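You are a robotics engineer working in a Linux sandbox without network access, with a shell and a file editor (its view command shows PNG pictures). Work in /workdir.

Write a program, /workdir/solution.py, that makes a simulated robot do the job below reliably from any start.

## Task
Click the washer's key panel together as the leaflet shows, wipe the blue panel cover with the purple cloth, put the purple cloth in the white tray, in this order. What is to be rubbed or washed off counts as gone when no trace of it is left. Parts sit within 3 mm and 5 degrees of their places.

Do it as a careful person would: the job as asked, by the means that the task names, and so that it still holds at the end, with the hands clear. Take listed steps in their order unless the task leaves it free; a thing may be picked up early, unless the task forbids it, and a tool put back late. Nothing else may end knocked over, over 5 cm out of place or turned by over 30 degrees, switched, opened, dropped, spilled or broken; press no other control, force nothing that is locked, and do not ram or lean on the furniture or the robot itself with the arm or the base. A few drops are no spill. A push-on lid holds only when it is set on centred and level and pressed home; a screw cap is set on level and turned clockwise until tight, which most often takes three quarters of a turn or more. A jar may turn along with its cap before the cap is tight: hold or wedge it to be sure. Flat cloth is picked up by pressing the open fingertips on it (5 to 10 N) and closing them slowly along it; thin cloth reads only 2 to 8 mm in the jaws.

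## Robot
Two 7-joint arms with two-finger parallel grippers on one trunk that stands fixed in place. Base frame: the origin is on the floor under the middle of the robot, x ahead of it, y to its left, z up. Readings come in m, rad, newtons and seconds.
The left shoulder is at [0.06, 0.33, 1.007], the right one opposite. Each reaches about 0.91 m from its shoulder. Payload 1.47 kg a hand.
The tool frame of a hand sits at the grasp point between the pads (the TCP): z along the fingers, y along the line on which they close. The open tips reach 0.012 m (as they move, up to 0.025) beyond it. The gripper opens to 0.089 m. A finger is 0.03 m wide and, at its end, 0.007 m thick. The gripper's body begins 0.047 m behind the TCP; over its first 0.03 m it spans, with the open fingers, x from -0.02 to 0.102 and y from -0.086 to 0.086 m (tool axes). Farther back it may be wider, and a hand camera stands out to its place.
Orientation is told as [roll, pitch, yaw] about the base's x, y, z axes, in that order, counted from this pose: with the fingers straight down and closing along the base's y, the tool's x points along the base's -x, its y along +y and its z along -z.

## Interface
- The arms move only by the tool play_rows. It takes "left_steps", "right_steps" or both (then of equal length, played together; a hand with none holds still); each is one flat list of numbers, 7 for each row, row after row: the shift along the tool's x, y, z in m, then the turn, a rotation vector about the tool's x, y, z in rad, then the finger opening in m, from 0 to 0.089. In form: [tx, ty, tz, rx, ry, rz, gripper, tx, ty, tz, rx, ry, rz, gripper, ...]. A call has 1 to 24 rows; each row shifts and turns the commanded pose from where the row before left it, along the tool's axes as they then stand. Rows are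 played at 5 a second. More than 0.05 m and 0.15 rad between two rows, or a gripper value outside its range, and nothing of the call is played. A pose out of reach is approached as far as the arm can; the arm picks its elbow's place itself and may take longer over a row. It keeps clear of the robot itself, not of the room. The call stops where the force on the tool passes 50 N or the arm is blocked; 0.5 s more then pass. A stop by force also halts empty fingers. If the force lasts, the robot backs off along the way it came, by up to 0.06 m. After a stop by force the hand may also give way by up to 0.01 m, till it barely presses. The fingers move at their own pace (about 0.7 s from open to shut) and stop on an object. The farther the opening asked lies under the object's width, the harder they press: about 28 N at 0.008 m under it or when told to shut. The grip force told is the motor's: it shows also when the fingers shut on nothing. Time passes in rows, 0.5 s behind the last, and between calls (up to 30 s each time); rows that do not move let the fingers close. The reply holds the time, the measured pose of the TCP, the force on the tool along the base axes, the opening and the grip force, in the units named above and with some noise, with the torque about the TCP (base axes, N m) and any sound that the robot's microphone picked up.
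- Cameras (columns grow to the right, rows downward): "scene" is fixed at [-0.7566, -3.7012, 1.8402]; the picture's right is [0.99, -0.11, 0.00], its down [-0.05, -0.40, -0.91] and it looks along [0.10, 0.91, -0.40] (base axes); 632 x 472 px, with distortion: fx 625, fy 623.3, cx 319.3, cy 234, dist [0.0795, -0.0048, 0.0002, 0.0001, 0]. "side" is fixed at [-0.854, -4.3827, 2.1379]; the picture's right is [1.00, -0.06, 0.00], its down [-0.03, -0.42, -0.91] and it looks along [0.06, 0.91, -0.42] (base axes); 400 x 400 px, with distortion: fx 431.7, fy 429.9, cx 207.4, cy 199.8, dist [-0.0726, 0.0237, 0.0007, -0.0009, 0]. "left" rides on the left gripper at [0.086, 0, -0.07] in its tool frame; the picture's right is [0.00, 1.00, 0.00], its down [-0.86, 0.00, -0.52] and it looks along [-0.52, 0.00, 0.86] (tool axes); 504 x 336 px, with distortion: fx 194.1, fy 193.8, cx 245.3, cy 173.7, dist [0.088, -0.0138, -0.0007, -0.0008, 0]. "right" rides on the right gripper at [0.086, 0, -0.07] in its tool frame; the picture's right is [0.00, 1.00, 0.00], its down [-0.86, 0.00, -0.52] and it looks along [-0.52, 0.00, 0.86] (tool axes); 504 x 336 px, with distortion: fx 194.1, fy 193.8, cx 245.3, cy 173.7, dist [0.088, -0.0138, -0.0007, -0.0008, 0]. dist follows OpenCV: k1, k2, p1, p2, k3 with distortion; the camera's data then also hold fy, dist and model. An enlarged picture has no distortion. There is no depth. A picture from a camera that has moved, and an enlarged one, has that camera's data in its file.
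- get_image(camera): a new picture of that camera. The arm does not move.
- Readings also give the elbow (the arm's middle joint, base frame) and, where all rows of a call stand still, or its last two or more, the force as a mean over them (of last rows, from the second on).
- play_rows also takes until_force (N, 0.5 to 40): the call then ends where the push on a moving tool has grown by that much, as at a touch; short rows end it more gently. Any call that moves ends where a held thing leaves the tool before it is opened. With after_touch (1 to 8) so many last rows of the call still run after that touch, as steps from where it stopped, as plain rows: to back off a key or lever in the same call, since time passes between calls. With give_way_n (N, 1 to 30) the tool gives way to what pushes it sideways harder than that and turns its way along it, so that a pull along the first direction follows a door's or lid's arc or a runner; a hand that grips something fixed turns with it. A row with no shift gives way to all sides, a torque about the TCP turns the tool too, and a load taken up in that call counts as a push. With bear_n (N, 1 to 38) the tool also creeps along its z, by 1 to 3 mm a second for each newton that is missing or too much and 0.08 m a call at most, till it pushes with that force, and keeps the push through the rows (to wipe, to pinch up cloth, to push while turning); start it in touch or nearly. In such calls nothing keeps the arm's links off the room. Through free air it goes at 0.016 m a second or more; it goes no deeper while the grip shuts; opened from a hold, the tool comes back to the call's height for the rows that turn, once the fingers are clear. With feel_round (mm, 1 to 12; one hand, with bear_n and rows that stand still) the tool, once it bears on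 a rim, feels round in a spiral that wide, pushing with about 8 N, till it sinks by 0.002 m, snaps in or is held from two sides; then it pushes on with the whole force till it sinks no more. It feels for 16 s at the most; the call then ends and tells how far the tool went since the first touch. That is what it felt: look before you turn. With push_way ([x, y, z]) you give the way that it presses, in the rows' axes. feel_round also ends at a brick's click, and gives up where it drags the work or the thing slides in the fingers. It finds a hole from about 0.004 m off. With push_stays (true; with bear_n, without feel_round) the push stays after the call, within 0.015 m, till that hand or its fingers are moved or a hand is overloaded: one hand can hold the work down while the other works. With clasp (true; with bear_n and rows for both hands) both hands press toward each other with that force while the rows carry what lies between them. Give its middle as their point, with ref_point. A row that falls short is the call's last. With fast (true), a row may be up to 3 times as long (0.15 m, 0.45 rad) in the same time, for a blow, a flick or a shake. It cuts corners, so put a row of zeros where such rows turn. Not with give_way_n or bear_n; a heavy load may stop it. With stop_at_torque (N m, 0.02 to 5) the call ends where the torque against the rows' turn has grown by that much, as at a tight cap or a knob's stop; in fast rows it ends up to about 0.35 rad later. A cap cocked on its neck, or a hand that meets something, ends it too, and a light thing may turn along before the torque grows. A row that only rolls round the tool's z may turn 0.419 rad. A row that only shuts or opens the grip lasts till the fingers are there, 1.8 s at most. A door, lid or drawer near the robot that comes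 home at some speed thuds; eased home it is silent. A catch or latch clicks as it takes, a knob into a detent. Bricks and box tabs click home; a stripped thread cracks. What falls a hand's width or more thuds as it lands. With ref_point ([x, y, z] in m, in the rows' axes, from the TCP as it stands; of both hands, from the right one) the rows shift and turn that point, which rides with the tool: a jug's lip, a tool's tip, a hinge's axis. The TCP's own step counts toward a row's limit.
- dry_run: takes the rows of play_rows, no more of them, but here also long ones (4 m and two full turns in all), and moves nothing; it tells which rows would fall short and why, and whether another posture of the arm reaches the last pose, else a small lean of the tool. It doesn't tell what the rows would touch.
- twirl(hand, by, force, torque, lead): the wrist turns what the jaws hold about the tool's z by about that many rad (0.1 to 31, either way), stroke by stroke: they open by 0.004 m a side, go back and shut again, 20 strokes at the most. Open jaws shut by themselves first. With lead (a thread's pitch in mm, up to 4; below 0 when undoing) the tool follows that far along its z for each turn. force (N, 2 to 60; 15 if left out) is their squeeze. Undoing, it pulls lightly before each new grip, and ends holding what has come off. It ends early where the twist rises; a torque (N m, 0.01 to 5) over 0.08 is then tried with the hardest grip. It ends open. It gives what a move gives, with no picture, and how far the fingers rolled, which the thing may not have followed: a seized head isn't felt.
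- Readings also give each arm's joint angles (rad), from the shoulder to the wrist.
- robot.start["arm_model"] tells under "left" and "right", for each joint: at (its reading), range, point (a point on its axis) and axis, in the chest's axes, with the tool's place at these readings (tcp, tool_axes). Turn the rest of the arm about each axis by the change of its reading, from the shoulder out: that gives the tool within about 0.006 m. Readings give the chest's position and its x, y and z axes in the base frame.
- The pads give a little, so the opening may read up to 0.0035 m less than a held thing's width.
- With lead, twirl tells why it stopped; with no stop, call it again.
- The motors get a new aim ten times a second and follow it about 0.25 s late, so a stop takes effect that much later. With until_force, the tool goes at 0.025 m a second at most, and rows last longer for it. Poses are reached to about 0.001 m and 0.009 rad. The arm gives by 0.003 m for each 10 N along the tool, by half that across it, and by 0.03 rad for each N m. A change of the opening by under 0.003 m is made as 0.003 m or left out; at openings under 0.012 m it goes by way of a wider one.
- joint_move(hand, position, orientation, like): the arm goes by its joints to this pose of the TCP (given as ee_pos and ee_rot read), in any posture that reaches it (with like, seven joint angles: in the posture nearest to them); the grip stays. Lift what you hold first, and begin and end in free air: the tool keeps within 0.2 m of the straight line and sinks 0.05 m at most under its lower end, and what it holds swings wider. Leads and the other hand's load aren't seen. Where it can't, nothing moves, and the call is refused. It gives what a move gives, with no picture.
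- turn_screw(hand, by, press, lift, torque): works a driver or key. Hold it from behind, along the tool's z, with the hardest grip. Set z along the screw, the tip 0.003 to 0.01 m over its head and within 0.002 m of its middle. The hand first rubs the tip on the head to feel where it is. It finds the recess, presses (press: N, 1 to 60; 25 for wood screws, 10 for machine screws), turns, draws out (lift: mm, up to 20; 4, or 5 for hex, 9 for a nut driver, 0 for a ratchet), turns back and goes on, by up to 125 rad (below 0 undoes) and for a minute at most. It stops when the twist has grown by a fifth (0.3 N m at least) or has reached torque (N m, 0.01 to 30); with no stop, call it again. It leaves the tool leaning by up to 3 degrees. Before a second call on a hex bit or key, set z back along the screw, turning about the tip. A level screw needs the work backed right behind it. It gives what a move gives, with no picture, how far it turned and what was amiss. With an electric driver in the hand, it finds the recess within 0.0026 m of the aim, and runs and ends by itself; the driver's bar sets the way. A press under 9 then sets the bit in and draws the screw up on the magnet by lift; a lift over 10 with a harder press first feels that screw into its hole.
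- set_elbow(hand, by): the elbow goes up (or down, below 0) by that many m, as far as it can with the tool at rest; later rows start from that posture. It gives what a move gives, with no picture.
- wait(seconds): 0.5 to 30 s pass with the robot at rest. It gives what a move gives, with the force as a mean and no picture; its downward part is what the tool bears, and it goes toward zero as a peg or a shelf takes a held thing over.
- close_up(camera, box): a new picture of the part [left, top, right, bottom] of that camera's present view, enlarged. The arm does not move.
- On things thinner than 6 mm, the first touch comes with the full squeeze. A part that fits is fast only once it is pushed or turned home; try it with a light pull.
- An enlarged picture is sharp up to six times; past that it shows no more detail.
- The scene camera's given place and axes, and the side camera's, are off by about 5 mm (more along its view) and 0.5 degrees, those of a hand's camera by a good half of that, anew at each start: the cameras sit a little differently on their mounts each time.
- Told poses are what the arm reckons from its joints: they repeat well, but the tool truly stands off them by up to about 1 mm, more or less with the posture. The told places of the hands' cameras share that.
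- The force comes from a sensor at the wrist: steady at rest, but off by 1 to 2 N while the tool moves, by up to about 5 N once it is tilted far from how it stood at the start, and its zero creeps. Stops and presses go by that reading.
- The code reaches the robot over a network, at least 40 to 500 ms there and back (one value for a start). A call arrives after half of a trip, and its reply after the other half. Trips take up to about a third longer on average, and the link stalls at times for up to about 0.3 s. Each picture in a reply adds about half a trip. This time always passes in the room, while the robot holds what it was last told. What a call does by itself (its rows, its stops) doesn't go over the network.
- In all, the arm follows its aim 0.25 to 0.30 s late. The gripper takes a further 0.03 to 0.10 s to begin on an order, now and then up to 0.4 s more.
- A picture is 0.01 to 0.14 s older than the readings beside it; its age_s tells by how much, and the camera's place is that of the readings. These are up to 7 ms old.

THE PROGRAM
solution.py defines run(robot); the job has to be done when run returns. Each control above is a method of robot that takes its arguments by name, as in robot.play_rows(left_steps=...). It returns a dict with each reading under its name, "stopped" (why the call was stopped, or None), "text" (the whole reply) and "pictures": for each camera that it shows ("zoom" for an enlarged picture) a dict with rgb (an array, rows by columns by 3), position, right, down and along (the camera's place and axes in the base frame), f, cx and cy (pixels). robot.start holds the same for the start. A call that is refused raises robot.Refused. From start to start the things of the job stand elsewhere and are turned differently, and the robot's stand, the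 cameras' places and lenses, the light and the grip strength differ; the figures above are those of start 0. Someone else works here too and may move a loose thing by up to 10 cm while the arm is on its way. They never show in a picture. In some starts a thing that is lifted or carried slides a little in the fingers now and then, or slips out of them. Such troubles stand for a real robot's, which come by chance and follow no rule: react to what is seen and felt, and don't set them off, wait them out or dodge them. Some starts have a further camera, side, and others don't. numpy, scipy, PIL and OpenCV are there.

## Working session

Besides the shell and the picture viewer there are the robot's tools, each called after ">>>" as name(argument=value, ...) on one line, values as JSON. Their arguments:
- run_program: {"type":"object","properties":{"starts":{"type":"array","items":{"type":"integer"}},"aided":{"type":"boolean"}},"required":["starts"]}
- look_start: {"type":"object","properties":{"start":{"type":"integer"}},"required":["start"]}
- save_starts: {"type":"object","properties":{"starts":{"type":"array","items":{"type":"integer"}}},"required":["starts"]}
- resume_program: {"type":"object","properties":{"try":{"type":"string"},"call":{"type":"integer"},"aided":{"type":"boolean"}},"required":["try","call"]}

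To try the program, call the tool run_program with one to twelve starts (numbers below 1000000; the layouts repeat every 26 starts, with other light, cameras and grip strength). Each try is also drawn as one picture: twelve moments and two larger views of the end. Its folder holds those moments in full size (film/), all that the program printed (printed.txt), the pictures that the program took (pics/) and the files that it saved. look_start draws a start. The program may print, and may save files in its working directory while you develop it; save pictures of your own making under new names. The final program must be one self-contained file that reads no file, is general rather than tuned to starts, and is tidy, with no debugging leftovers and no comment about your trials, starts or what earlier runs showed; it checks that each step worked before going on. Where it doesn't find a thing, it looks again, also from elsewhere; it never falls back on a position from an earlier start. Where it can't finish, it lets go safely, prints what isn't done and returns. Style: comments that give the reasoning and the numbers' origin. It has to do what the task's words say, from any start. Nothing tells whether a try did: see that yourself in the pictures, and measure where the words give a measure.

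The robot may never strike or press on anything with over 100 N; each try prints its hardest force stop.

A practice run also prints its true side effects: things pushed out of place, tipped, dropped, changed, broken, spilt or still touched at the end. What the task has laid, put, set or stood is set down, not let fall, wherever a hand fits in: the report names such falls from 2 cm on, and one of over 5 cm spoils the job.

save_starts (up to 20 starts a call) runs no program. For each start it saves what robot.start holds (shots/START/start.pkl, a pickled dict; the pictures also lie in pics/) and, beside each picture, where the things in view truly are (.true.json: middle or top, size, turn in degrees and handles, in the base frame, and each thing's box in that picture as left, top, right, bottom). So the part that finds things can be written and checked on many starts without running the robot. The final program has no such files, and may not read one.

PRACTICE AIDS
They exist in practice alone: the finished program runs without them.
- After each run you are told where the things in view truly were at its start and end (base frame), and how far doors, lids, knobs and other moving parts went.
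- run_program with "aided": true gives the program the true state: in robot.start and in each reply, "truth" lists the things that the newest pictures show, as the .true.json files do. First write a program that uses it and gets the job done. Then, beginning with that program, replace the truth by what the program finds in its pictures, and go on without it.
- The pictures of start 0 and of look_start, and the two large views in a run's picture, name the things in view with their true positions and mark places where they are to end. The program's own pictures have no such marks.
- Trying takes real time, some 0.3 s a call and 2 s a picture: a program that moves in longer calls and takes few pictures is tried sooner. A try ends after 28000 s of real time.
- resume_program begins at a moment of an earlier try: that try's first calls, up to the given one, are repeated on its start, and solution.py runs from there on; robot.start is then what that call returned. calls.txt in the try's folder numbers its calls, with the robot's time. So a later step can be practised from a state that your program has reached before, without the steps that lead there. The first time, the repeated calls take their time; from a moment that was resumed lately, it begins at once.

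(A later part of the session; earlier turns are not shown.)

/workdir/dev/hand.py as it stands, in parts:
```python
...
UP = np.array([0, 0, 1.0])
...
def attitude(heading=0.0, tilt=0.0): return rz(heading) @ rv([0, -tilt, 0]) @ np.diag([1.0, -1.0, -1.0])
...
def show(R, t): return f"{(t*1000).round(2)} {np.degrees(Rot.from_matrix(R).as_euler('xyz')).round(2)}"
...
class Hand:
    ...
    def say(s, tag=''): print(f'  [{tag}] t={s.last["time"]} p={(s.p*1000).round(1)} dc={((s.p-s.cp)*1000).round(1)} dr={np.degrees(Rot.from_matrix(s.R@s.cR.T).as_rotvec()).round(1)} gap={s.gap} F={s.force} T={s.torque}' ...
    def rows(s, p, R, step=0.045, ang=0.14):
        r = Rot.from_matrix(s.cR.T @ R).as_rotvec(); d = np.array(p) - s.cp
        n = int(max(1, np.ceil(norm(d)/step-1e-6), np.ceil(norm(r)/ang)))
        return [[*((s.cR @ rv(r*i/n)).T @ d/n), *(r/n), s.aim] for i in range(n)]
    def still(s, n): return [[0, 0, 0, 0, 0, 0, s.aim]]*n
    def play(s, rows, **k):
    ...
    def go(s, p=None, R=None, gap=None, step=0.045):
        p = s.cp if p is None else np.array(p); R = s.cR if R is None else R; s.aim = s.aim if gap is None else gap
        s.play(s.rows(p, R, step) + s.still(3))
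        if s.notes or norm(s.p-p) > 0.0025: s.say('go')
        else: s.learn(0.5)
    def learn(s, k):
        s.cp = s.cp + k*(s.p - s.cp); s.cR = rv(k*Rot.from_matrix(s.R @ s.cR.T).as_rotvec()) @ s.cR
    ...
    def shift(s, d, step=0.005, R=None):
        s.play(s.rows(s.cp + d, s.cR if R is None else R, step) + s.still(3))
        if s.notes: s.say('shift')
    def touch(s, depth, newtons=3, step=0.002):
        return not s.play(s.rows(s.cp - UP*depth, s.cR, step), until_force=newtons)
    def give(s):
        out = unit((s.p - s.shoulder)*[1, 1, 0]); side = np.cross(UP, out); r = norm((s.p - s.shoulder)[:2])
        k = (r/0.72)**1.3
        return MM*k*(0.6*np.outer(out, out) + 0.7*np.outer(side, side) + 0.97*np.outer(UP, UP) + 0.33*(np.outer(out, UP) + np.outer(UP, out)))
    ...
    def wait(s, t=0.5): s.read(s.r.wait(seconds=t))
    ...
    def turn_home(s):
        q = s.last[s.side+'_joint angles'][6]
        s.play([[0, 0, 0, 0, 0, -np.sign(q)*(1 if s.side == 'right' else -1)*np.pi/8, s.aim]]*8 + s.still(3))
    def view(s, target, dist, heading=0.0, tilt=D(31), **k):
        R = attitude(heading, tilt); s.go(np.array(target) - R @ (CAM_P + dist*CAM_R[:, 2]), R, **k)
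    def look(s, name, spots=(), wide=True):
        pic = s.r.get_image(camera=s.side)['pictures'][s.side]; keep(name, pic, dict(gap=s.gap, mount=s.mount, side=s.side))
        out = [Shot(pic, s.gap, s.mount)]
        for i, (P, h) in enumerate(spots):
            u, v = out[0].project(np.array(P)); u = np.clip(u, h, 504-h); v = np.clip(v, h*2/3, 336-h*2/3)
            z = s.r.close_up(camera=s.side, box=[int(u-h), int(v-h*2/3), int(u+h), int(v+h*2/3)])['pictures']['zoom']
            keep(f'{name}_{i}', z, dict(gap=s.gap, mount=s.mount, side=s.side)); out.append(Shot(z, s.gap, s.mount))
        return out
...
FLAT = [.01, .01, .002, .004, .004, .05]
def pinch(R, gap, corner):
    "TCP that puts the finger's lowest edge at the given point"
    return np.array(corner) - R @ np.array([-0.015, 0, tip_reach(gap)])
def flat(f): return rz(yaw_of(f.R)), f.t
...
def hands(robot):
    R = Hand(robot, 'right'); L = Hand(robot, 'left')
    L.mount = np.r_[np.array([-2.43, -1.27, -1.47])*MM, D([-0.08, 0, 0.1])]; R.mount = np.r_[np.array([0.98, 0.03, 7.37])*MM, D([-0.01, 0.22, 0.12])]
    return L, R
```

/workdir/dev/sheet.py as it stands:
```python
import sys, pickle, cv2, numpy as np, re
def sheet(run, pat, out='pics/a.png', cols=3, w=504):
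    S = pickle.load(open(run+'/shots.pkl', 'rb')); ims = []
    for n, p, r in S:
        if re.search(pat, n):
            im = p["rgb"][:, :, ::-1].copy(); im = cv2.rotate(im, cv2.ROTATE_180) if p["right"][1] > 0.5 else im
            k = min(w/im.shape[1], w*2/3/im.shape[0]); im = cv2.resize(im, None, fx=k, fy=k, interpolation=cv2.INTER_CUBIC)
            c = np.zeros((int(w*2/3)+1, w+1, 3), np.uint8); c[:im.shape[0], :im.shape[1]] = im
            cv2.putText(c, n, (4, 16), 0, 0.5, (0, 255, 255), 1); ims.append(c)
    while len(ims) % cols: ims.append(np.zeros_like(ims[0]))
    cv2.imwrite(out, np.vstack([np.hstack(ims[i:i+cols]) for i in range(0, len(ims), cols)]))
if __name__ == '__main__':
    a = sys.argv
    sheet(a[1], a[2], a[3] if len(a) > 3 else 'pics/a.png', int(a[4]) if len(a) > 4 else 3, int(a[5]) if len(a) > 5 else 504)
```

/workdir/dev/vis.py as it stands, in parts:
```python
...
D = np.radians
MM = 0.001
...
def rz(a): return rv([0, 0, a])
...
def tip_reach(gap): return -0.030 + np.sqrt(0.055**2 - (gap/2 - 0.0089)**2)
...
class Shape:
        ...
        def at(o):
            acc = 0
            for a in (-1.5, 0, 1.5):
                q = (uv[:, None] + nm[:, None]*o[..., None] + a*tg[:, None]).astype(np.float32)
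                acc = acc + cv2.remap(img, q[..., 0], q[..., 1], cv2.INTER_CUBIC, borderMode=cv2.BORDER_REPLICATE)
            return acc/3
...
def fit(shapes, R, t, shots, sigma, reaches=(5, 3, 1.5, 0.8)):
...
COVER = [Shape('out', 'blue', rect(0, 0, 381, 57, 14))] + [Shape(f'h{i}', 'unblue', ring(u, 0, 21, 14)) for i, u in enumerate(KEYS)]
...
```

>>> resume_program(try="runs/013_start1", call=133, aided=true)

```text
start 1: the program ran to its end; ended at 501 s after 218 calls; force stops 0; side effects: none; picture: runs/015_start1/film.png
truly, at the start (base frame, m): green circuit board middle [0.668, 0.113, 0.747], turned -87.0 degrees; black display block middle [0.76, -0.252, 0.746], turned -126.0 degrees; blue panel cover middle [0.572, 0.05, 0.747], turned -86.0 degrees; silver key cap middle [0.624, -0.27, 0.75], turned 175.0 degrees; silver key cap middle [0.661, -0.128, 0.75], turned 178.0 degrees; silver key cap middle [0.546, -0.228, 0.75], turned -179.0 degrees; silver key cap middle [0.671, -0.169, 0.75], turned -159.0 degrees; red key cap middle [0.649, -0.215, 0.75], turned 168.0 degrees; green key cap middle [0.558, -0.283, 0.75], turned 152.0 degrees; purple cloth middle [0.62, 0.382, 0.743], its own corners [[0.53, 0.426, 0.742], [0.531, 0.425, 0.745], [0.71, 0.421, 0.745], [0.709, 0.424, 0.742]], 56% lying open; panel tray top [0.86, 0.385, 0.744], turned -90.0 degrees; teal t-shirt middle [0.771, -0.689, 0.742], its own corners (two of the hem, then the upper outer ends) [[0.565, -0.887, 0.742], [0.518, -0.557, 0.742], [0.85, -0.424, 0.743], [0.92, -0.923, 0.743]], the middle of its top edge [0.972, -0.661, 0.742], 100% lying open
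truly, at the end (base frame, m): green circuit board middle [0.759, 0.05, 0.767], turned -90.0 degrees; black display block middle [0.759, 0.155, 0.769], turned -90.0 degrees; blue panel cover middle [0.759, 0.05, 0.772], turned -90.0 degrees; silver key cap middle [0.759, -0.02, 0.778], turned 174.0 degrees; silver key cap middle [0.76, 0.04, 0.779], turned 177.0 degrees; silver key cap middle [0.759, -0.05, 0.778], turned -179.0 degrees; silver key cap middle [0.759, 0.01, 0.779], turned -158.0 degrees; red key cap middle [0.759, -0.083, 0.778], turned 169.0 degrees; green key cap middle [0.759, -0.115, 0.778], turned 154.0 degrees; purple cloth middle [0.62, 0.382, 0.743], its own corners [[0.53, 0.426, 0.742], [0.531, 0.425, 0.745], [0.71, 0.421, 0.745], [0.709, 0.424, 0.742]], 56% lying open; panel tray top [0.86, 0.385, 0.744], turned -90.0 degrees; beige panel shell middle [0.759, 0.05, 0.764], turned -90.0 degrees; white tray middle [0.86, 0.385, 0.755], turned -90.0 degrees
 0.2  0.1 -0.1] gap=0.0195 F=[-1.   0.   1.1] T=[-0.03 -0.04 -0.02] 
   in hand [ 0.51 -0.51  2.18] [0.18 1.84 0.  ] 1.0
   cover [-0.16  0.39  0.12] [ 0.02 -0.01  0.05] 0.6
   hover [-0.12  0.52  0.66] [-0.08  0.13 -0.08]
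  [touch] t=463.9 p=[ 757.5 -115.6  817.4] dc=[0. 0. 0.] dr=[0. 0. 0.] gap=0.0192 F=[-0.9 -0.2  1.3] T=[-0.01 -0.01 -0.02] ['stopped in row 5 ']
   cap [ 0.08 -0.08 -2.24] [-0.08  0.13 -0.08]
  [spiral] t=470.3 p=[ 755.9 -114.5  814.8] dc=[1.9 1.4 0.4] dr=[ 0.  -0.6  0.1] gap=0.0192 F=[ 3.1  0.6 -0.1] T=[ 0.   -0.14 -0.03] 
   cap [-1.12  1.05 -4.81] [-0.04 -0.51  0.06]
  [touch] t=473.5 p=[ 756.1 -114.4  808.4] dc=[0. 0. 0.] dr=[0. 0. 0.] gap=0.0192 F=[-0.5  0.1  1.7] T=[-0.09 -0.01 -0.05] ['stopped in row 5 ']
   cap [ -0.81   1.16 -11.2 ] [-0.04 -0.68  0.18]
   TRUE [('silver key c', [0.759, -0.02, 0.778], 174.0, 0, [0.768, 0.788]), ('silver key c', [0.759, 0.04, 0.779], 178.0, 0, [0.769, 0.789]), ('silver key c', [0.759, -0.05, 0.778], -179.0, 0, [0.768, 0.788]), ('silver key c', [0.759, 0.01, 0.779], -158.0, 0, [0.769, 0.789]), ('red key cap', [0.759, -0.083, 0.778], 169.0, 0, [0.768, 0.788]), ('green key ca', [0.759, -0.114, 0.779], 153.0, 0, [0.769, 0.789])]
  [touch] t=483.8 p=[ 762.8 -115.   817. ] dc=[0. 0. 0.] dr=[0. 0. 0.] gap=0.0 F=[-0.9  0.1  2. ] T=[-0.07 -0.01 -0.05] ['stopped in row 6 ']
  [press 4] t=486.6 p=[ 762.5 -114.9  816.7] dc=[1.  0.5 3.7] dr=[ 0.  -0.3 -0. ] gap=0.0 F=[-0.9 -0.3  5.7] T=[-0.06  0.   -0.05] 
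  [press 8] t=488.2 p=[ 762.8 -115.1  816.4] dc=[2.5 1.  7.4] dr=[ 0.2 -0.6  0.1] gap=0.0 F=[-0.5  0.1  9.1] T=[-0.05  0.03 -0.04] 
  [press 12] t=489.9 p=[ 762.1 -115.6  815.5] dc=[ 3.   1.  10.9] dr=[ 0.2 -0.9  0. ] gap=0.0 F=[ 0.5 -0.4 12.2] T=[-0.07 -0.02 -0.05] ['heard: snap']
  [press 16] t=491.5 p=[ 762.2 -115.7  815.4] dc=[ 3.9  1.8 15.8] dr=[ 0.4 -1.1  0.1] gap=0.0 F=[-1.9 -0.3 17.2] T=[-0.05  0.04 -0.05] 
  [eased] t=493.5 p=[ 762.8 -116.   815.7] dc=[0.1 0.2 1. ] dr=[0.1 0.  0.1] gap=0.0 F=[-0.9  1.3  3.8] T=[-0.01 -0.02 -0.03] 
   TRUE [('blue panel c', [0.759, 0.05, 0.772], -90.0, 0, [0.765, 0.779]), ('silver key c', [0.759, -0.02, 0.778], 174.0, 0, [0.768, 0.788]), ('silver key c', [0.76, 0.04, 0.779], 177.0, 0, [0.769, 0.789]), ('silver key c', [0.759, -0.05, 0.778], -179.0, 0, [0.768, 0.788]), ('silver key c', [0.759, 0.01, 0.779], -158.0, 0, [0.769, 0.789]), ('red key cap', [0.759, -0.083, 0.778], 169.0, 0, [0.768, 0.788]), ('green key ca', [0.759, -0.115, 0.778], 154.0, 0, [0.768, 0.788])]
```

```bash
cd /workdir; r=$(ls -d runs/* | tail -1); cut -c1-200 $r/printed.txt | grep -v TRUE | sed -e 's/dr=\[[^]]*\] //; s/T=\[[^]]*\] //' | head -75; python3 dev/sheet.py $r '^(hcap[04]_|set._|end_)' pics/a.png 4 450
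```

```text
shell [757.72  47.57 750.76] [ -0.07  -0.15 -90.06] 0.9058084772370487
cover [570.49  48.28 740.32] [  0.05  -0.1  -86.22] 0.9187705817782656
  [grip] t=206.2 p=[568.5  81.  768.3] dc=[ 0.1  0.  -0. ] gap=0.0568 F=[ 0.  -0.5 -0.2] 
hc expected [0.09 0.02 7.99] [0.35 0.11 0.14] seen [ 0.16 -0.33  7.9 ] [ 0.72 -0.12  0.03] 0.86 531
hc expected [ 0.41 -0.6   0.15] [ 0.02 -0.01 -0.19] seen [ 0.53 -0.52  0.11] [-0.19  0.   -0.11] 0.87 542
hc expected [-0.03 -0.77 -0.36] [-0.09  0.12  0.06] seen [-0.14 -0.61  0.  ] [-0.16  0.19  0.04] 0.87 541
hc expected [ 0.39 -0.31  0.44] [0.04 0.13 0.04] seen [ 0.28 -0.49  0.36] [-0.03  0.07  0.  ] 0.86 535
  [touch] t=221.6 p=[758.7  80.3 794.7] dc=[0. 0. 0.] gap=0.0568 F=[ 0.2 -0.7 -0.3] ['stopped in row 9 ']
    cover [ 0.02  0.48 16.12] [ 0.02 -0.22 -0.09]
  [press 8] t=224.6 p=[758.2  80.8 794.6] dc=[ 2.1 -0.4  8. ] gap=0.0568 F=[ 2.1 -1.5  7.9] 
  [press 16] t=226.4 p=[758.2  80.8 794.4] dc=[ 3.2 -0.8 14.8] gap=0.0568 F=[ 1.  -0.5 15.3] 
  [press 24] t=228.2 p=[758.3  80.8 792.6] dc=[ 5.3 -2.  21.2] gap=0.0573 F=[ 3.2 -1.8 21.4] ['heard: snap']
  [eased] t=230.4 p=[760.1  80.4 793.5] dc=[-1.9  0.8 -1. ] gap=0.0573 F=[-3.3  1.4  0.5] 
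    cover [ 0.11  1.76 15.15] [-0.12 -0.62 -0.17]
cover [761.32  49.28 765.91] [ -0.21  -0.11 -90.04] 0.874031007751938
cap [ 661.92 -128.13  741.32] [0.   0.01 0.  ] 0.94
  [grip] t=248.4 p=[ 659.9 -128.   780.8] dc=[-0.   0.1  0.2] gap=0.0195 F=[-0.8  0.   0.7] 
   in hand [0.18 0.23 0.  ] [-0.04  1.34 -0.  ] 0.99
   cover [0.11 0.24 0.14] [-0.03  0.02  0.02] 0.86
   hover [-0.75 -0.05  0.12] [-0.3   0.02  0.04]
  [touch] t=258.0 p=[758.5  39.7 810.8] dc=[ 0.4  0.6 -0.2] gap=0.0195 F=[-1.2  0.3  1. ] 
   cap [  0.05   0.45 -11.68] [-0.3   0.02  0.04]
  [touch] t=268.3 p=[764.2  39.8 816.8] dc=[0. 0. 0.] gap=0.0 F=[-0.8 -0.4  1.8] ['heard: snap', 'stopped in row 6 ']
  [press 4] t=271.1 p=[763.5  39.5 817. ] dc=[0.6 0.4 4.6] gap=0.0 F=[-0.2  0.4  4.4] 
  [press 8] t=272.7 p=[763.4  39.4 816.9] dc=[1.7 0.5 9.6] gap=0.0 F=[-1.1 -0.2  9.2] 
  [press 12] t=274.3 p=[763.1  39.3 816.8] dc=[ 3.   0.9 14.2] gap=0.0 F=[ 0.2  0.1 13.3] 
  [press 16] t=275.9 p=[763.2  39.4 816.7] dc=[ 3.7  1.3 18.1] gap=0.0 F=[-2.1 -1.3 17.4] 
  [eased] t=278.0 p=[763.7  39.7 817. ] dc=[-0.3 -0.6  1.3] gap=0.0 F=[-0.7 -0.2  3.4] 
cap [ 671.47 -168.99  741.24] [-0.    0.02  0.  ] 0.97
  [grip] t=287.2 p=[ 670.1 -169.2  780.6] dc=[ 0.3 -0.1  0.1] gap=0.0195 F=[-1.   0.   0.8] 
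   in hand [-0.07 -0.21 -0.26] [0.05 1.27 0.  ] 0.96
   cover [-0.04 -0.24  0.15] [ 0.01  0.09 -0.05] 0.85
   hover [0.46 0.09 0.12] [ 0.2   0.06 -0.15]
  [touch] t=296.9 p=[759.5   9.3 811.2] dc=[ 0.2  0.1 -0.1] gap=0.0195 F=[-1.1 -0.2  1.1] 
   cap [  0.36   0.19 -11.58] [ 0.2   0.06 -0.15]
  [touch] t=307.1 p=[764.    9.3 817.1] dc=[0. 0. 0.] gap=0.0 F=[-1.1  0.   1.6] ['heard: snap', 'stopped in row 6 ']
  [press 4] t=309.9 p=[763.7   9.4 816.9] dc=[1.  0.7 4.1] gap=0.0 F=[-0.7  0.5  4.5] 
  [press 8] t=311.5 p=[763.6   9.3 816.8] dc=[2.2 0.9 8.8] gap=0.0 F=[-1.2 -0.3  8.8] 
  [press 12] t=313.1 p=[763.2   9.3 816.6] dc=[ 3.3  1.8 13.3] gap=0.0 F=[ 0.5 -0.4 11.9] 
  [press 16] t=314.8 p=[763.3   9.3 816.5] dc=[ 4.   2.9 18.3] gap=0.0 F=[-2.1 -1.  16.9] 
  [eased] t=316.8 p=[763.7   9.3 816.9] dc=[-0.2  1.   2.1] gap=0.0 F=[-1.3  0.6  3.7] 
cap [ 624.59 -270.55  741.27] [0.   0.01 0.  ] 0.96
  [grip] t=326.7 p=[ 621.9 -270.9  780.6] dc=[-0.3 -0.2  0.2] gap=0.0195 F=[-0.7  0.2  1.3] 
   in hand [-0.02 -0.39  0.06] [-0.47  1.06 -0.  ] 0.94
   cover [ 0.01 -0.09 -0.17] [-0.05  0.03  0.02] 0.76
   hover [ 0.4   0.3  -0.06] [-0.27  0.03  0.04]
  [touch] t=337.3 p=[757.8 -20.4 810.3] dc=[-0.2  0.4 -0.4] gap=0.0195 F=[-1.  -0.1  1.6] 
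   cap [ -0.     0.46 -11.96] [-0.32  0.03 -0.04]
  [touch] t=347.7 p=[764.2 -21.3 817.2] dc=[0. 0. 0.] gap=0.0 F=[-0.8 -0.1  1.9] ['stopped in row 6 ']
  [press 4] t=350.5 p=[763.6 -21.1 816.7] dc=[0.7 0.8 3.7] gap=0.0 F=[-0.4 -0.4  5.3] 
  [press 8] t=352.1 p=[763.5 -21.3 816.5] dc=[1.7 1.6 7.9] gap=0.0 F=[-0.7  0.1  8.5] 
  [press 12] t=353.7 p=[762.6 -21.9 815.5] dc=[ 2.4  1.7 12.1] gap=0.0 F=[ 0.5  0.4 11.9] ['heard: snap']
  [press 16] t=355.3 p=[762.4 -22.  815.4] dc=[ 3.2  2.2 17.5] gap=0.0 F=[-0.1  0.  17.2] 
  [eased] t=357.3 p=[764.2 -22.  815.7] dc=[-0.7  0.1  1. ] gap=0.0 F=[-1.5  0.7  3.5] 
cap [ 546.9  -227.78  741.24] [ 0.01  0.   -0.  ] 0.92
  [grip] t=367.0 p=[ 544.7 -227.6  780.3] dc=[-0.1  0.1 -0. ] gap=0.0195 F=[-1.  -0.4  1.1] 
   in hand [-0.3  -0.01  0.02] [0.09 1.51 0.  ] 1.0
   cover [ 0.15  0.05 -0.13] [-0.05 -0.08 -0.  ] 0.74
   hover [ 0.45 -0.27  0.12] [-0.25 -0.04 -0.02]
  [touch] t=376.7 p=[758.6 -51.1 818.1] dc=[0. 0. 0.] gap=0.0195 F=[-1.2  0.   1. ] ['stopped in row 5 ']
   cap [ 0.35 -0.57 -3.78] [-0.25 -0.04 -0.02]
  [spiral] t=383.1 p=[756.2 -51.1 815.3] dc=[1.1 0.4 0.3] gap=0.0195 F=[2.  1.1 0.8] 
   cap [-1.89 -0.44 -6.56] [-0.04 -0.27 -0.02]
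  [touch] t=386.0 p=[756.3 -51.2 809.8] dc=[ 0.  -0.  -0.6] gap=0.0195 F=[-0.6  0.1  1.1] 
   cap [ -1.87  -0.27 -12.07] [ 0.36 -0.15 -0.09]
  [touch] t=396.6 p=[763.2 -50.6 816.8] dc=[0. 0. 0.] gap=0.0 F=[-1.   0.2  1.7] ['stopped in row 6 ']
  [press 4] t=399.4 p=[763.3 -50.3 816.5] dc=[1.4 0.8 3.8] gap=0.0 F=[-0.7 -0.1  5.1] 
  [press 8] t=401.0 p=[763.  -50.6 816.3] dc=[2.3 1.2 7.9] gap=0.0 F=[-0.6  0.2  8.6] 
  [press 12] t=402.6 p=[762.5 -50.5 815.4] dc=[ 3.1  1.9 11.7] gap=0.0 F=[ 0.3 -0.1 11.8] ['heard: snap']
  [press 16] t=404.2 p=[762.4 -50.5 815.3] dc=[ 3.9  2.8 16.9] gap=0.0 F=[-0.1  0.1 16.5] 
  [eased] t=406.2 p=[764.1 -50.9 815.6] dc=[0.  0.4 1.2] gap=0.0 F=[-1.6  1.   3.5] 
cap [ 649.73 -215.55  738.76] [ 0.01  0.03 -0.  ] 0.99
  [grip] t=415.3 p=[ 647.8 -215.9  778.2] dc=[ 0.  -0.2  0.2] gap=0.0195 F=[-1.2  0.1  1.1] 
   in hand [ 0.18 -0.35 -1.13] [0.45 1.61 0.01] 1.0
   cover [-0.   -1.06  0.05] [-0.04 -0.06 -0.09] 0.58
```

View /workdir/pics/a.png

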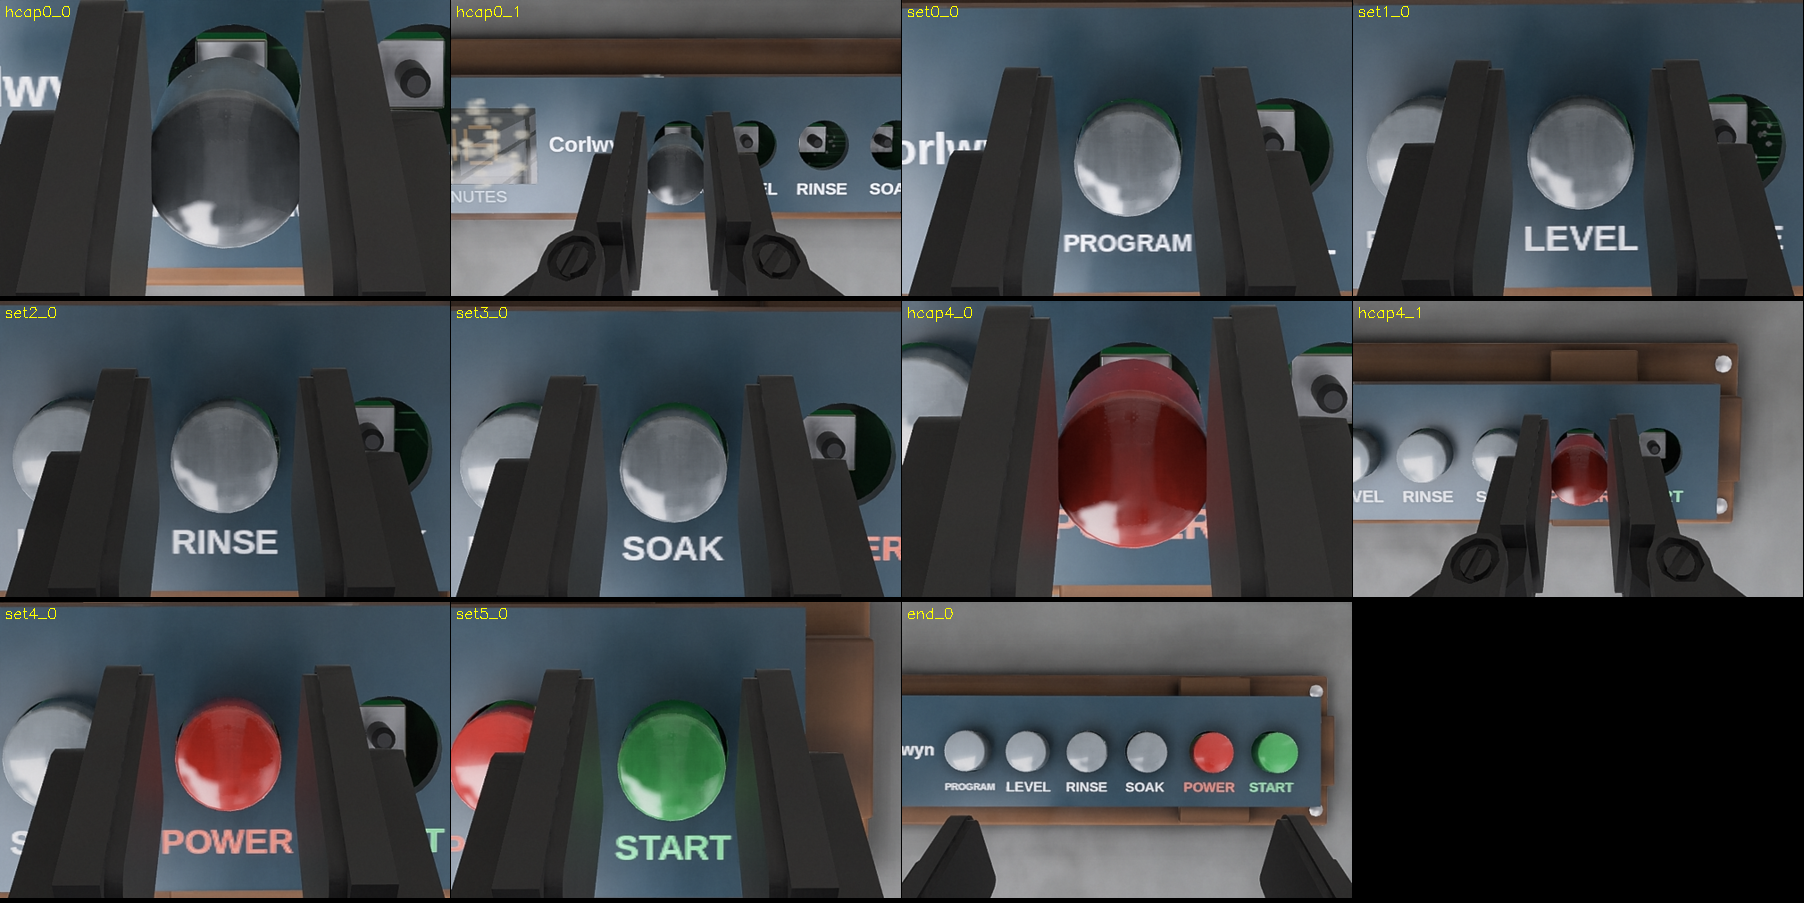

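```bash
cd /workdir; tail -1 runs/015_start1/calls.txt
cat > dev/ex12.py <<'EOF'
def tell(H, *names): print('   TRUE', [{k: v for k, v in t.items() if k not in ('box', 'name', 'corners')} for t in H.last.get('truth', []) if any(n in t['name'] for n in names)])
def run(robot):
    L, R = hands(robot)
    cv = (rz(D(-90)), np.array([.7585, .048, .765]))
    L.view(at(cv, -105, 0, 14), 0.18, gap=0.089)
    f = fit(COVER, *cv, L.look('dirt', [(at(cv, -105, 0, 14), 90)]), FLAT); print('cover', show(f.R, f.t), f.share); cv = flat(f)
    R.view([0.70, 0.25, 0.79], 0.42, D(75), D(85))
    A = attitude(D(-90), 0); c = np.array([0.62, 0.382, 0.745])
    L.go(c + UP*0.06, A, 0.06); L.go(c + UP*(tip_reach(0.06)+0.006), step=0.02)
    L.touch(0.02, 3); L.say('touch')
    L.play(L.still(6), bear_n=7); L.say('bear')
    L.play([[0]*6 + [g] for g in np.linspace(0.057, 0, 20)] + [[0]*7]*3, bear_n=7); L.aim = 0; L.say('pinch')
    R.look('pinch', [(L.p, 60)])
    L.play(L.rows(L.cp + UP*0.03, L.cR, 0.01) + L.still(3)); L.say('up'); L.learn(1)
    L.go(L.cp + UP*0.12, step=0.02); L.say('lift'); L.look('lift'); R.look('hang', [(L.p - UP*0.05, 70)]); L.wait(); tell(L, 'purple')
    A = attitude(D(-90), D(22))
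    L.go(pinch(A, 0.005, at(cv, -105, 0, 140)), A, step=0.02)
    L.go(pinch(A, 0.005, at(cv, -105, 0, 40)), A, step=0.015); L.say('above'); R.look('above', [(L.p - UP*0.03, 60)])
    L.touch(0.04, 3); L.say('touch'); print('tip over cover', (L.p - pinch(A, L.gap, at(cv, -105, 0, 14)))*1000); R.look('on', [(L.p - UP*0.03, 60)]); L.look('onl')
    L.shift(-L.give() @ UP*6); L.say('6 N')
    for u in (-60, -105, 105, -45):
        L.shift(cv[0] @ [u*MM, 0, 0], 0.012); L.say('stroke')
    R.look('after', [(L.p - UP*0.03, 60)]); L.look('afterl')
    L.shift(UP*0.11, 0.02); L.learn(1); L.go(L.cp + [0, 0.12, 0]); L.say('up'); L.look('see', [(at(cv, -105, 0, 14), 60)])
    R.look('seer', [(at(cv, -105, 0, 14), 40)])
    L.wait()
EOF
cat dev/vis.py dev/hand.py dev/ex12.py > solution.py
```

```text
351 501.0 s wait
```

>>> resume_program(try="runs/015_start1", call=351, aided=true)

```text
start 1: the program ran to its end; ended at 559 s after 40 calls; force stops 0; side effects: panel cloth is still touched; picture: runs/016_start1/film.png
truly, at the start (base frame, m): green circuit board middle [0.668, 0.113, 0.747], turned -87.0 degrees; black display block middle [0.76, -0.252, 0.746], turned -126.0 degrees; blue panel cover middle [0.572, 0.05, 0.747], turned -86.0 degrees; silver key cap middle [0.624, -0.27, 0.75], turned 175.0 degrees; silver key cap middle [0.661, -0.128, 0.75], turned 178.0 degrees; silver key cap middle [0.546, -0.228, 0.75], turned -179.0 degrees; silver key cap middle [0.671, -0.169, 0.75], turned -159.0 degrees; red key cap middle [0.649, -0.215, 0.75], turned 168.0 degrees; green key cap middle [0.558, -0.283, 0.75], turned 152.0 degrees; purple cloth middle [0.62, 0.382, 0.743], its own corners [[0.53, 0.426, 0.742], [0.531, 0.425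, 0.745], [0.71, 0.421, 0.745], [0.709, 0.424, 0.742]], 56% lying open; panel tray top [0.86, 0.385, 0.744], turned -90.0 degrees; teal t-shirt middle [0.771, -0.689, 0.742], its own corners (two of the hem, then the upper outer ends) [[0.565, -0.887, 0.742], [0.518, -0.557, 0.742], [0.85, -0.424, 0.743], [0.92, -0.923, 0.743]], the middle of its top edge [0.972, -0.661, 0.742], 100% lying open
truly, at the end (base frame, m): green circuit board middle [0.76, 0.049, 0.767], turned -90.0 degrees; black display block middle [0.76, 0.154, 0.769], turned -90.0 degrees; blue panel cover middle [0.76, 0.049, 0.772], turned -90.0 degrees; silver key cap middle [0.76, 0.039, 0.779], turned 177.0 degrees; silver key cap middle [0.656, -0.108, 0.75], turned -155.0 degrees; purple cloth middle [0.759, 0.356, 0.874], its own corners [[0.763, 0.377, 0.82], [0.737, 0.384, 0.824], [0.771, 0.382, 0.828], [0.764, 0.381, 0.821]], 16% lying open; panel tray top [0.861, 0.386, 0.744], turned -91.0 degrees; white tray middle [0.861, 0.386, 0.755], turned -91.0 degrees; beige panel shell middle [0.76, 0.049, 0.764], turned -90.0 degrees; leaflet middle [0.995, -0.064, 0.873], turned -101.0 degrees
cover [758.58  47.86 765.85] [ -0.03   0.   -90.15] 0.7868852459016393
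  [touch] t=514.5 p=[620.2 381.7 765.7] dc=[0. 0. 0.] dr=[0. 0. 0.] gap=0.0595 F=[-0.1 -0.4  1.9] T=[0.08 0.04 0.01] ['stopped in row 6 ']
  [bear] t=516.3 p=[620.6 381.7 764.8] dc=[ 0.4  0.  -0.9] dr=[ 0.1 -0.1  0. ] gap=0.06 F=[-0.9 -0.5  6.6] T=[0.1  0.09 0.01] 
  [pinch] t=524.9 p=[621.4 381.5 769.3] dc=[ 1.2 -0.2  3.6] dr=[ 0.1 -0.5  0. ] gap=0.0072 F=[-0.6 -0.6  7. ] T=[0.1  0.16 0.01] 
  [up] t=526.9 p=[619.4 381.7 794.5] dc=[-0.8  0.  -1.2] dr=[ 0.1 -0.2  0. ] gap=0.0064 F=[ 0.3 -0.6  0. ] T=[0.1  0.08 0.  ] 
  [lift] t=529.3 p=[620.1 382.  914.7] dc=[0.3 0.1 0.1] dr=[ 0.   0.1 -0. ] gap=0.0064 F=[ 0.4 -0.7 -0.1] T=[0.12 0.08 0.  ] 
   TRUE [{'centre': [0.622, 0.383, 0.866], 'top_z': 0.915, 'own_corners': [[0.61, 0.425, 0.82], [0.588, 0.425, 0.831], [0.642, 0.426, 0.832], [0.635, 0.424, 0.824]], 'lies_open': 0.16}]
  [above] t=537.2 p=[758.3 148.4 834.3] dc=[-0.3  0.1  0. ] dr=[ 0.1  0.1 -0.1] gap=0.0064 F=[ 0.3 -0.6  0. ] T=[ 0.1   0.06 -0.02] 
  [touch] t=540.5 p=[759.  147.7 815.9] dc=[0. 0. 0.] dr=[0. 0. 0.] gap=0.0064 F=[-0.2 -0.3  2.2] T=[0.1  0.02 0.  ] ['stopped in row 12']
tip over cover [ 0.1433 -0.5045  7.5303]
  [6 N] t=542.4 p=[757.7 148.4 814.4] dc=[0.6 0.2 4.3] dr=[-0.1 -0.4 -0.1] gap=0.0064 F=[ 1.1 -1.2  5.9] T=[ 0.14 -0.02 -0.03] 
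  [stroke] t=544.6 p=[756.7 206.  813.3] dc=[-0.5 -2.2  3.2] dr=[-0.3 -0.2 -0.1] gap=0.0064 F=[ 0.  -3.   5.5] T=[ 0.08 -0.01 -0.03] 
  [stroke] t=547.6 p=[756.4 312.7 809.6] dc=[-1.1 -0.5 -0.5] dr=[-0.1  0.   0. ] gap=0.0064 F=[ 0.1 -0.8  0.3] T=[0.12 0.02 0.  ] 
  [stroke] t=550.6 p=[757.3 208.9 813.2] dc=[0.1 0.7 3.1] dr=[ 0.1 -0.2  0.1] gap=0.0064 F=[0.3 1.1 3.9] T=[0.22 0.04 0.  ] 
  [stroke] t=552.6 p=[756.4 253.2 810.1] dc=[-1. -0.  0.] dr=[-0.1  0.1 -0. ] gap=0.0064 F=[ 0.  -0.5  0.6] T=[0.09 0.04 0.  ] 
  [up] t=557.3 p=[754.4 372.9 918.8] dc=[-1.  -0.3 -0.4] dr=[ 0. -0. -0.] gap=0.0064 F=[ 0.4 -0.6  0. ] T=[ 0.1   0.07 -0.02]
```

```bash
cd /workdir; r=$(ls -d runs/* | tail -1); cut -c1-260 $r/printed.txt | sed -e 's/dr=\[[^]]*\] //; s/T=\[[^]]*\] //' | head -8; python3 dev/sheet.py $r '^(dirt_|pinch_|lift|hang_|above_|on_|onl|after_|afterl|see$|see_|seer_)' pics/a.png 4 450
```

```text
cover [758.58  47.86 765.85] [ -0.03   0.   -90.15] 0.7868852459016393
  [touch] t=514.5 p=[620.2 381.7 765.7] dc=[0. 0. 0.] gap=0.0595 F=[-0.1 -0.4  1.9] ['stopped in row 6 ']
  [bear] t=516.3 p=[620.6 381.7 764.8] dc=[ 0.4  0.  -0.9] gap=0.06 F=[-0.9 -0.5  6.6] 
  [pinch] t=524.9 p=[621.4 381.5 769.3] dc=[ 1.2 -0.2  3.6] gap=0.0072 F=[-0.6 -0.6  7. ] 
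  [up] t=526.9 p=[619.4 381.7 794.5] dc=[-0.8  0.  -1.2] gap=0.0064 F=[ 0.3 -0.6  0. ] 
  [lift] t=529.3 p=[620.1 382.  914.7] dc=[0.3 0.1 0.1] gap=0.0064 F=[ 0.4 -0.7 -0.1] 
   TRUE [{'centre': [0.622, 0.383, 0.866], 'top_z': 0.915, 'own_corners': [[0.61, 0.425, 0.82], [0.588, 0.425, 0.831], [0.642, 0.426, 0.832], [0.635, 0.424, 0.824]], 'lies_open': 0.16}]
  [above] t=537.2 p=[758.3 148.4 834.3] dc=[-0.3  0.1  0. ] gap=0.0064 F=[ 0.3 -0.6  0. ] 
```

View /workdir/pics/a.png

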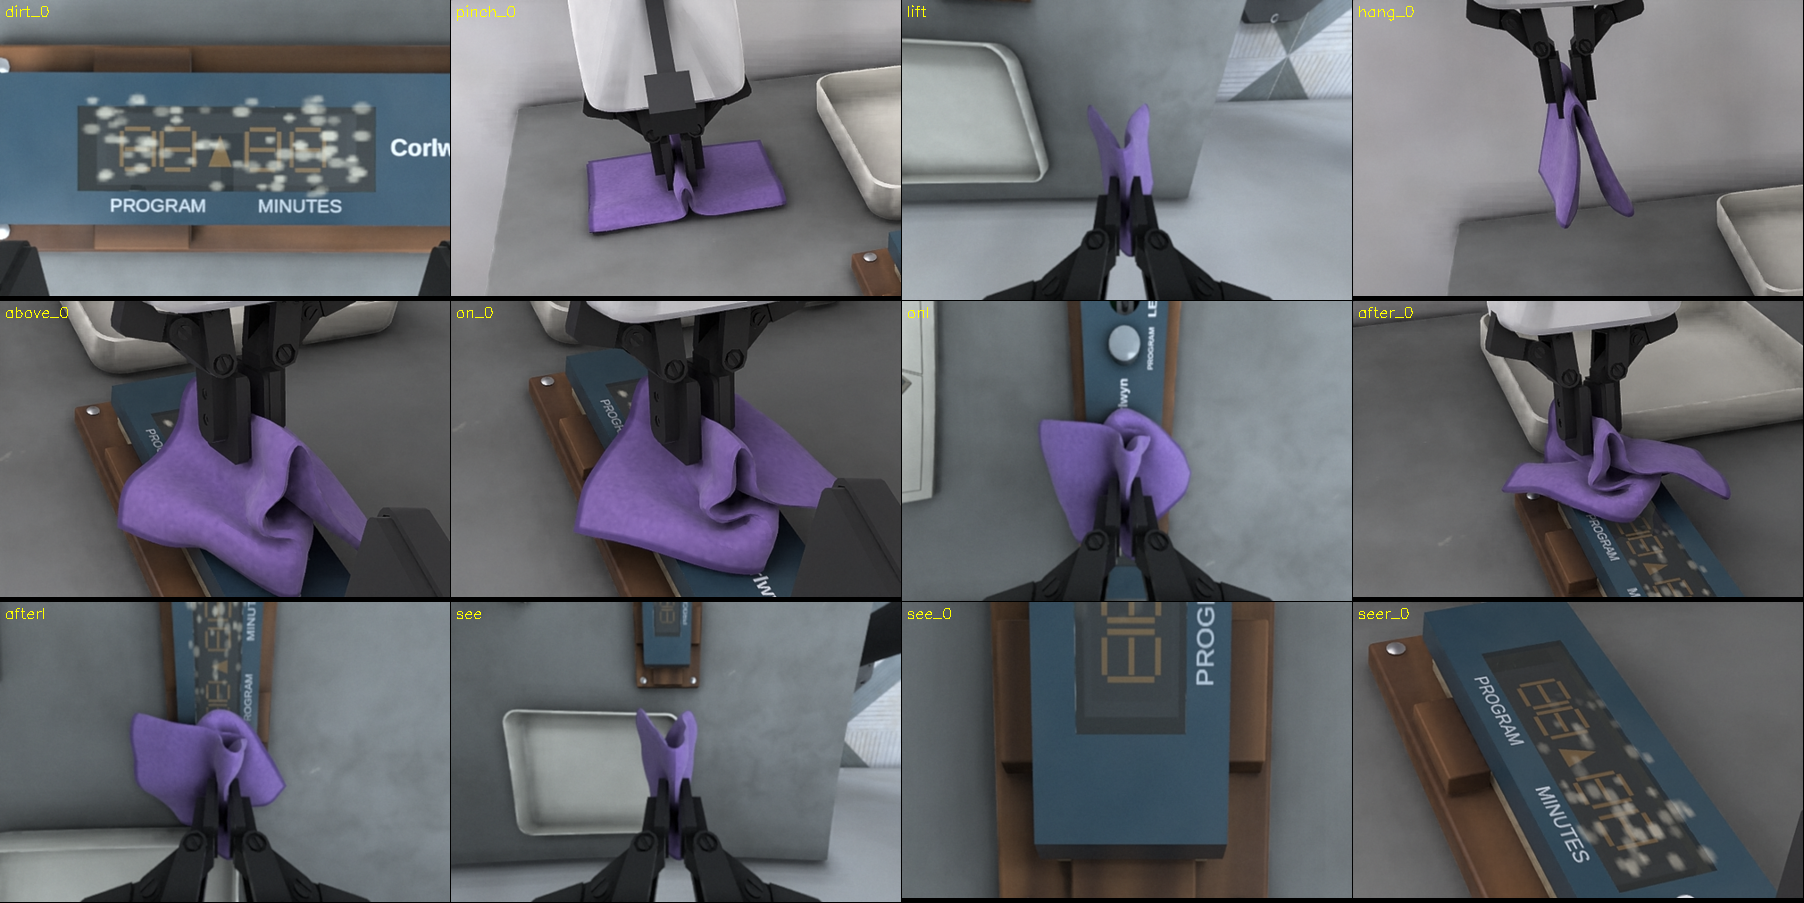

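```bash
cd /workdir; ls runs/016_start1/film; python3 dev/sheet.py runs/016_start1 '^(dirt|pinch|seer)$' pics/a.png 3 600; python3 - <<'EOF'
import cv2, glob, numpy as np
fs = sorted(glob.glob('runs/016_start1/film/*'))
a = cv2.imread('pics/a.png')
ims = [cv2.resize(cv2.imread(fs[i]), (601, 450)) for i in (0, 4, 11)]
cv2.imwrite('pics/a.png', np.vstack([a, np.hstack(ims)]))
EOF
```

```text
00_191s.png
01_215s.png
02_241s.png
03_254s.png
04_284s.png
05_316s.png
06_352s.png
07_392s.png
08_437s.png
09_462s.png
10_513s.png
11_559s.png
```

View /workdir/pics/a.png

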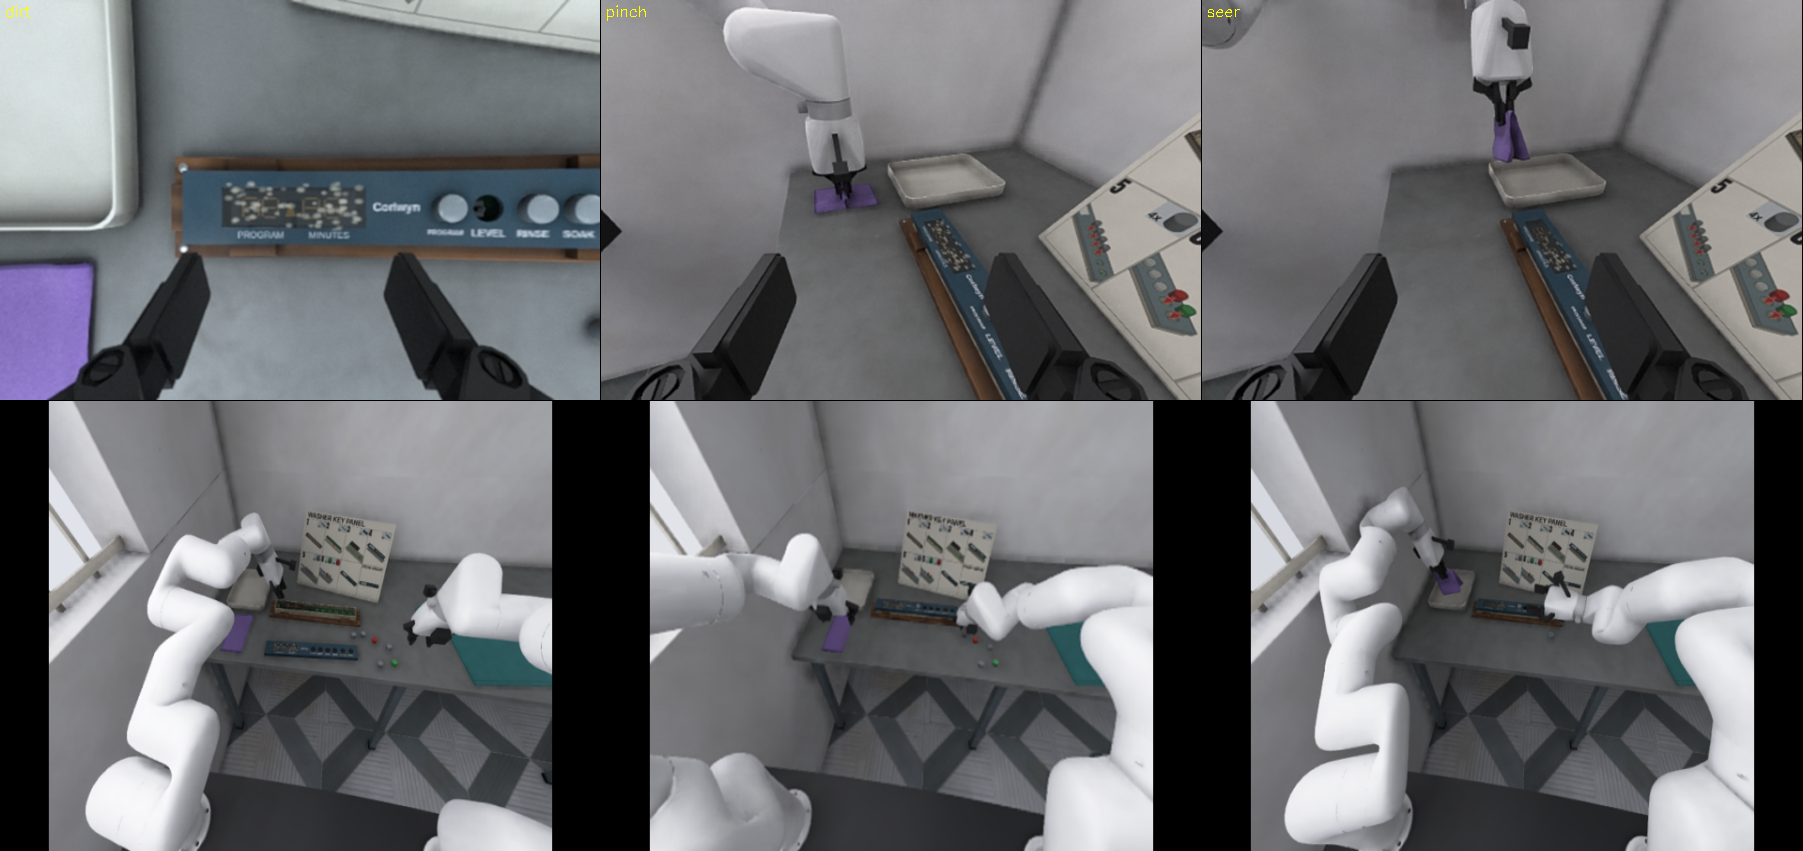

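```bash
cd /workdir; cat dev/ex4.py | head -40; cat > dev/ex13.py <<'EOF'
def run(robot):
    R = Hand(robot, 'right'); L = Hand(robot, 'left')
    T = list(robot.start['truth'])
    L.turn_home(); R.turn_home()
    for i, (x, y) in enumerate(((0.60, 0.10), (0.72, 0.28))):
        L.view([x, y, 0.74], 0.34); L.look(f'L{i}', [([0.57, 0.2, 0.75], 126)] if i == 0 else []); L.wait(); T += L.last['truth']
    L.go([0.5, 0.3, 0.95], attitude(0, D(15)))
    for i, (x, y) in enumerate(((0.58, -0.2), (0.70, -0.22))):
        R.view([x, y, 0.74], 0.30); R.look(f'R{i}', [([x+0.04, y-0.02, 0.74], 126)]); R.wait(); T += R.last['truth']
    R.view([0.97, -0.07, 0.85], 0.36, D(15), D(90)); R.look('leaf', [([0.97, -0.07, 0.82], 110)])
    pickle.dump(T, open('truth.pkl', 'wb'))
EOF
cat dev/vis.py dev/hand.py dev/ex13.py > solution.py
```

```text
def run(robot):
    R = Hand(robot, 'right'); L = Hand(robot, 'left')
    L.mount = np.r_[np.array([-2.43, -1.27, -1.47])*MM, D([-0.08, 0, 0.1])]; R.mount = np.r_[np.array([0.98, 0.03, 7.37])*MM, D([-0.01, 0.22, 0.12])]
    bd = tpose(truth(robot, 'green circuit board')[0]); sh = (rz(D(-90)), np.array([.76, .05, .752]))
    L.turn_home(); R.turn_home()
    for gap in (0.0, 0.03):
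        for tilt in (0, 15, 30):
            A = attitude(D(-90), D(tilt)) if False else attitude(0, D(tilt))
            L.go(pinch(A, gap, [0.52, 0.30, 0.77]), A, gap); L.go(pinch(A, gap, [0.52, 0.30, 0.746]), A)
            p0 = L.p.copy(); L.go(L.p - UP*0.012, step=0.001, until_force=2); L.say(f'touch {gap} {tilt}'); L.wait(); L.say('w')
            print('   corner', L.p + L.R @ np.array([-0.015, 0, tip_reach(L.gap)]))
            if tilt == 0:
                L.play(L.still(3)); L.say('still'); L.go(L.p - UP*0.002); L.say('down 2'); L.play(L.still(3)); L.say('still');  L.play(L.still(3)); L.say('still')
            L.go(L.p + UP*0.03)
    L.go([0.55, 0.25, 0.85], attitude(0, D(15)), 0.089)
    L.view(at(sh, 0, 0, 24), 0.18)
    f = fit(SHELL, *sh, L.look('sh', [(at(sh, -165, 0, 24), 50), (at(sh, 160, 0, 24), 50)]), FLAT); sh = (f.R, f.t); print('shell', show(*sh), f.share)
    sh = (rz(yaw_of(f.R)), f.t)
    A = attitude(yaw_of(bd[0])+D(90), D(15))
    L.go(pinch(A, 0.03, at(bd, -22.6, -45, 70)), A, 0.03)
    f = fit(BOARD, *bd, L.look('bd', [(at(bd, -22, 0, 5), 70)]), FLAT); bd = (rz(yaw_of(f.R)), f.t); print('board', show(f.R, f.t), f.share)
    A = attitude(yaw_of(bd[0])+D(90), D(15))
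    L.go(pinch(A, 0.03, at(bd, -22.6, -12.5, 25)), A)
    L.go(pinch(A, 0.03, at(bd, -22.6, -12.5, 3.6)), A, step=0.005, until_force=3); L.say('down')
    L.look('pre', [(at(bd, -22, 0, 5), 70)])
    L.grip(0); L.say('grip')
    held = (L.R.T @ bd[0], L.R.T @ (bd[1]-L.p))
    L.go(L.p + UP*0.045, step=0.01); L.say('lift')
    def now(): return L.R @ held[0], L.p + L.R @ held[1]
    def bring(goal, **k):
        Rt = goal[0] @ held[0].T; L.go(goal[1] - Rt @ held[1], Rt, **k)
    goal = (sh[0], at(sh, 0, 0, 32))
    bring(goal, step=0.02)
    for i in range(3):
        b = now(); f = fit(BOARD, *b, L.look(f'held{i}', [(at(b, -107, 0, 2), 70), (at(b, 70, 0, 2), 70)] if i == 0 else []), FREE)
        print('expected', show(*b), 'seen', show(f.R, f.t), f.share, f.n)
        held = (L.R.T @ f.R, L.R.T @ (f.t-L.p)); bring(goal)
    L.say('hover')
    for w in (26, 22, 18, 14, 10, 8, 6, 4, 2):
        bring((sh[0], at(sh, 0, 0, w)), step=0.001, until_force=4); L.say(f'w{w}'); print('    board', show(*now()))
```

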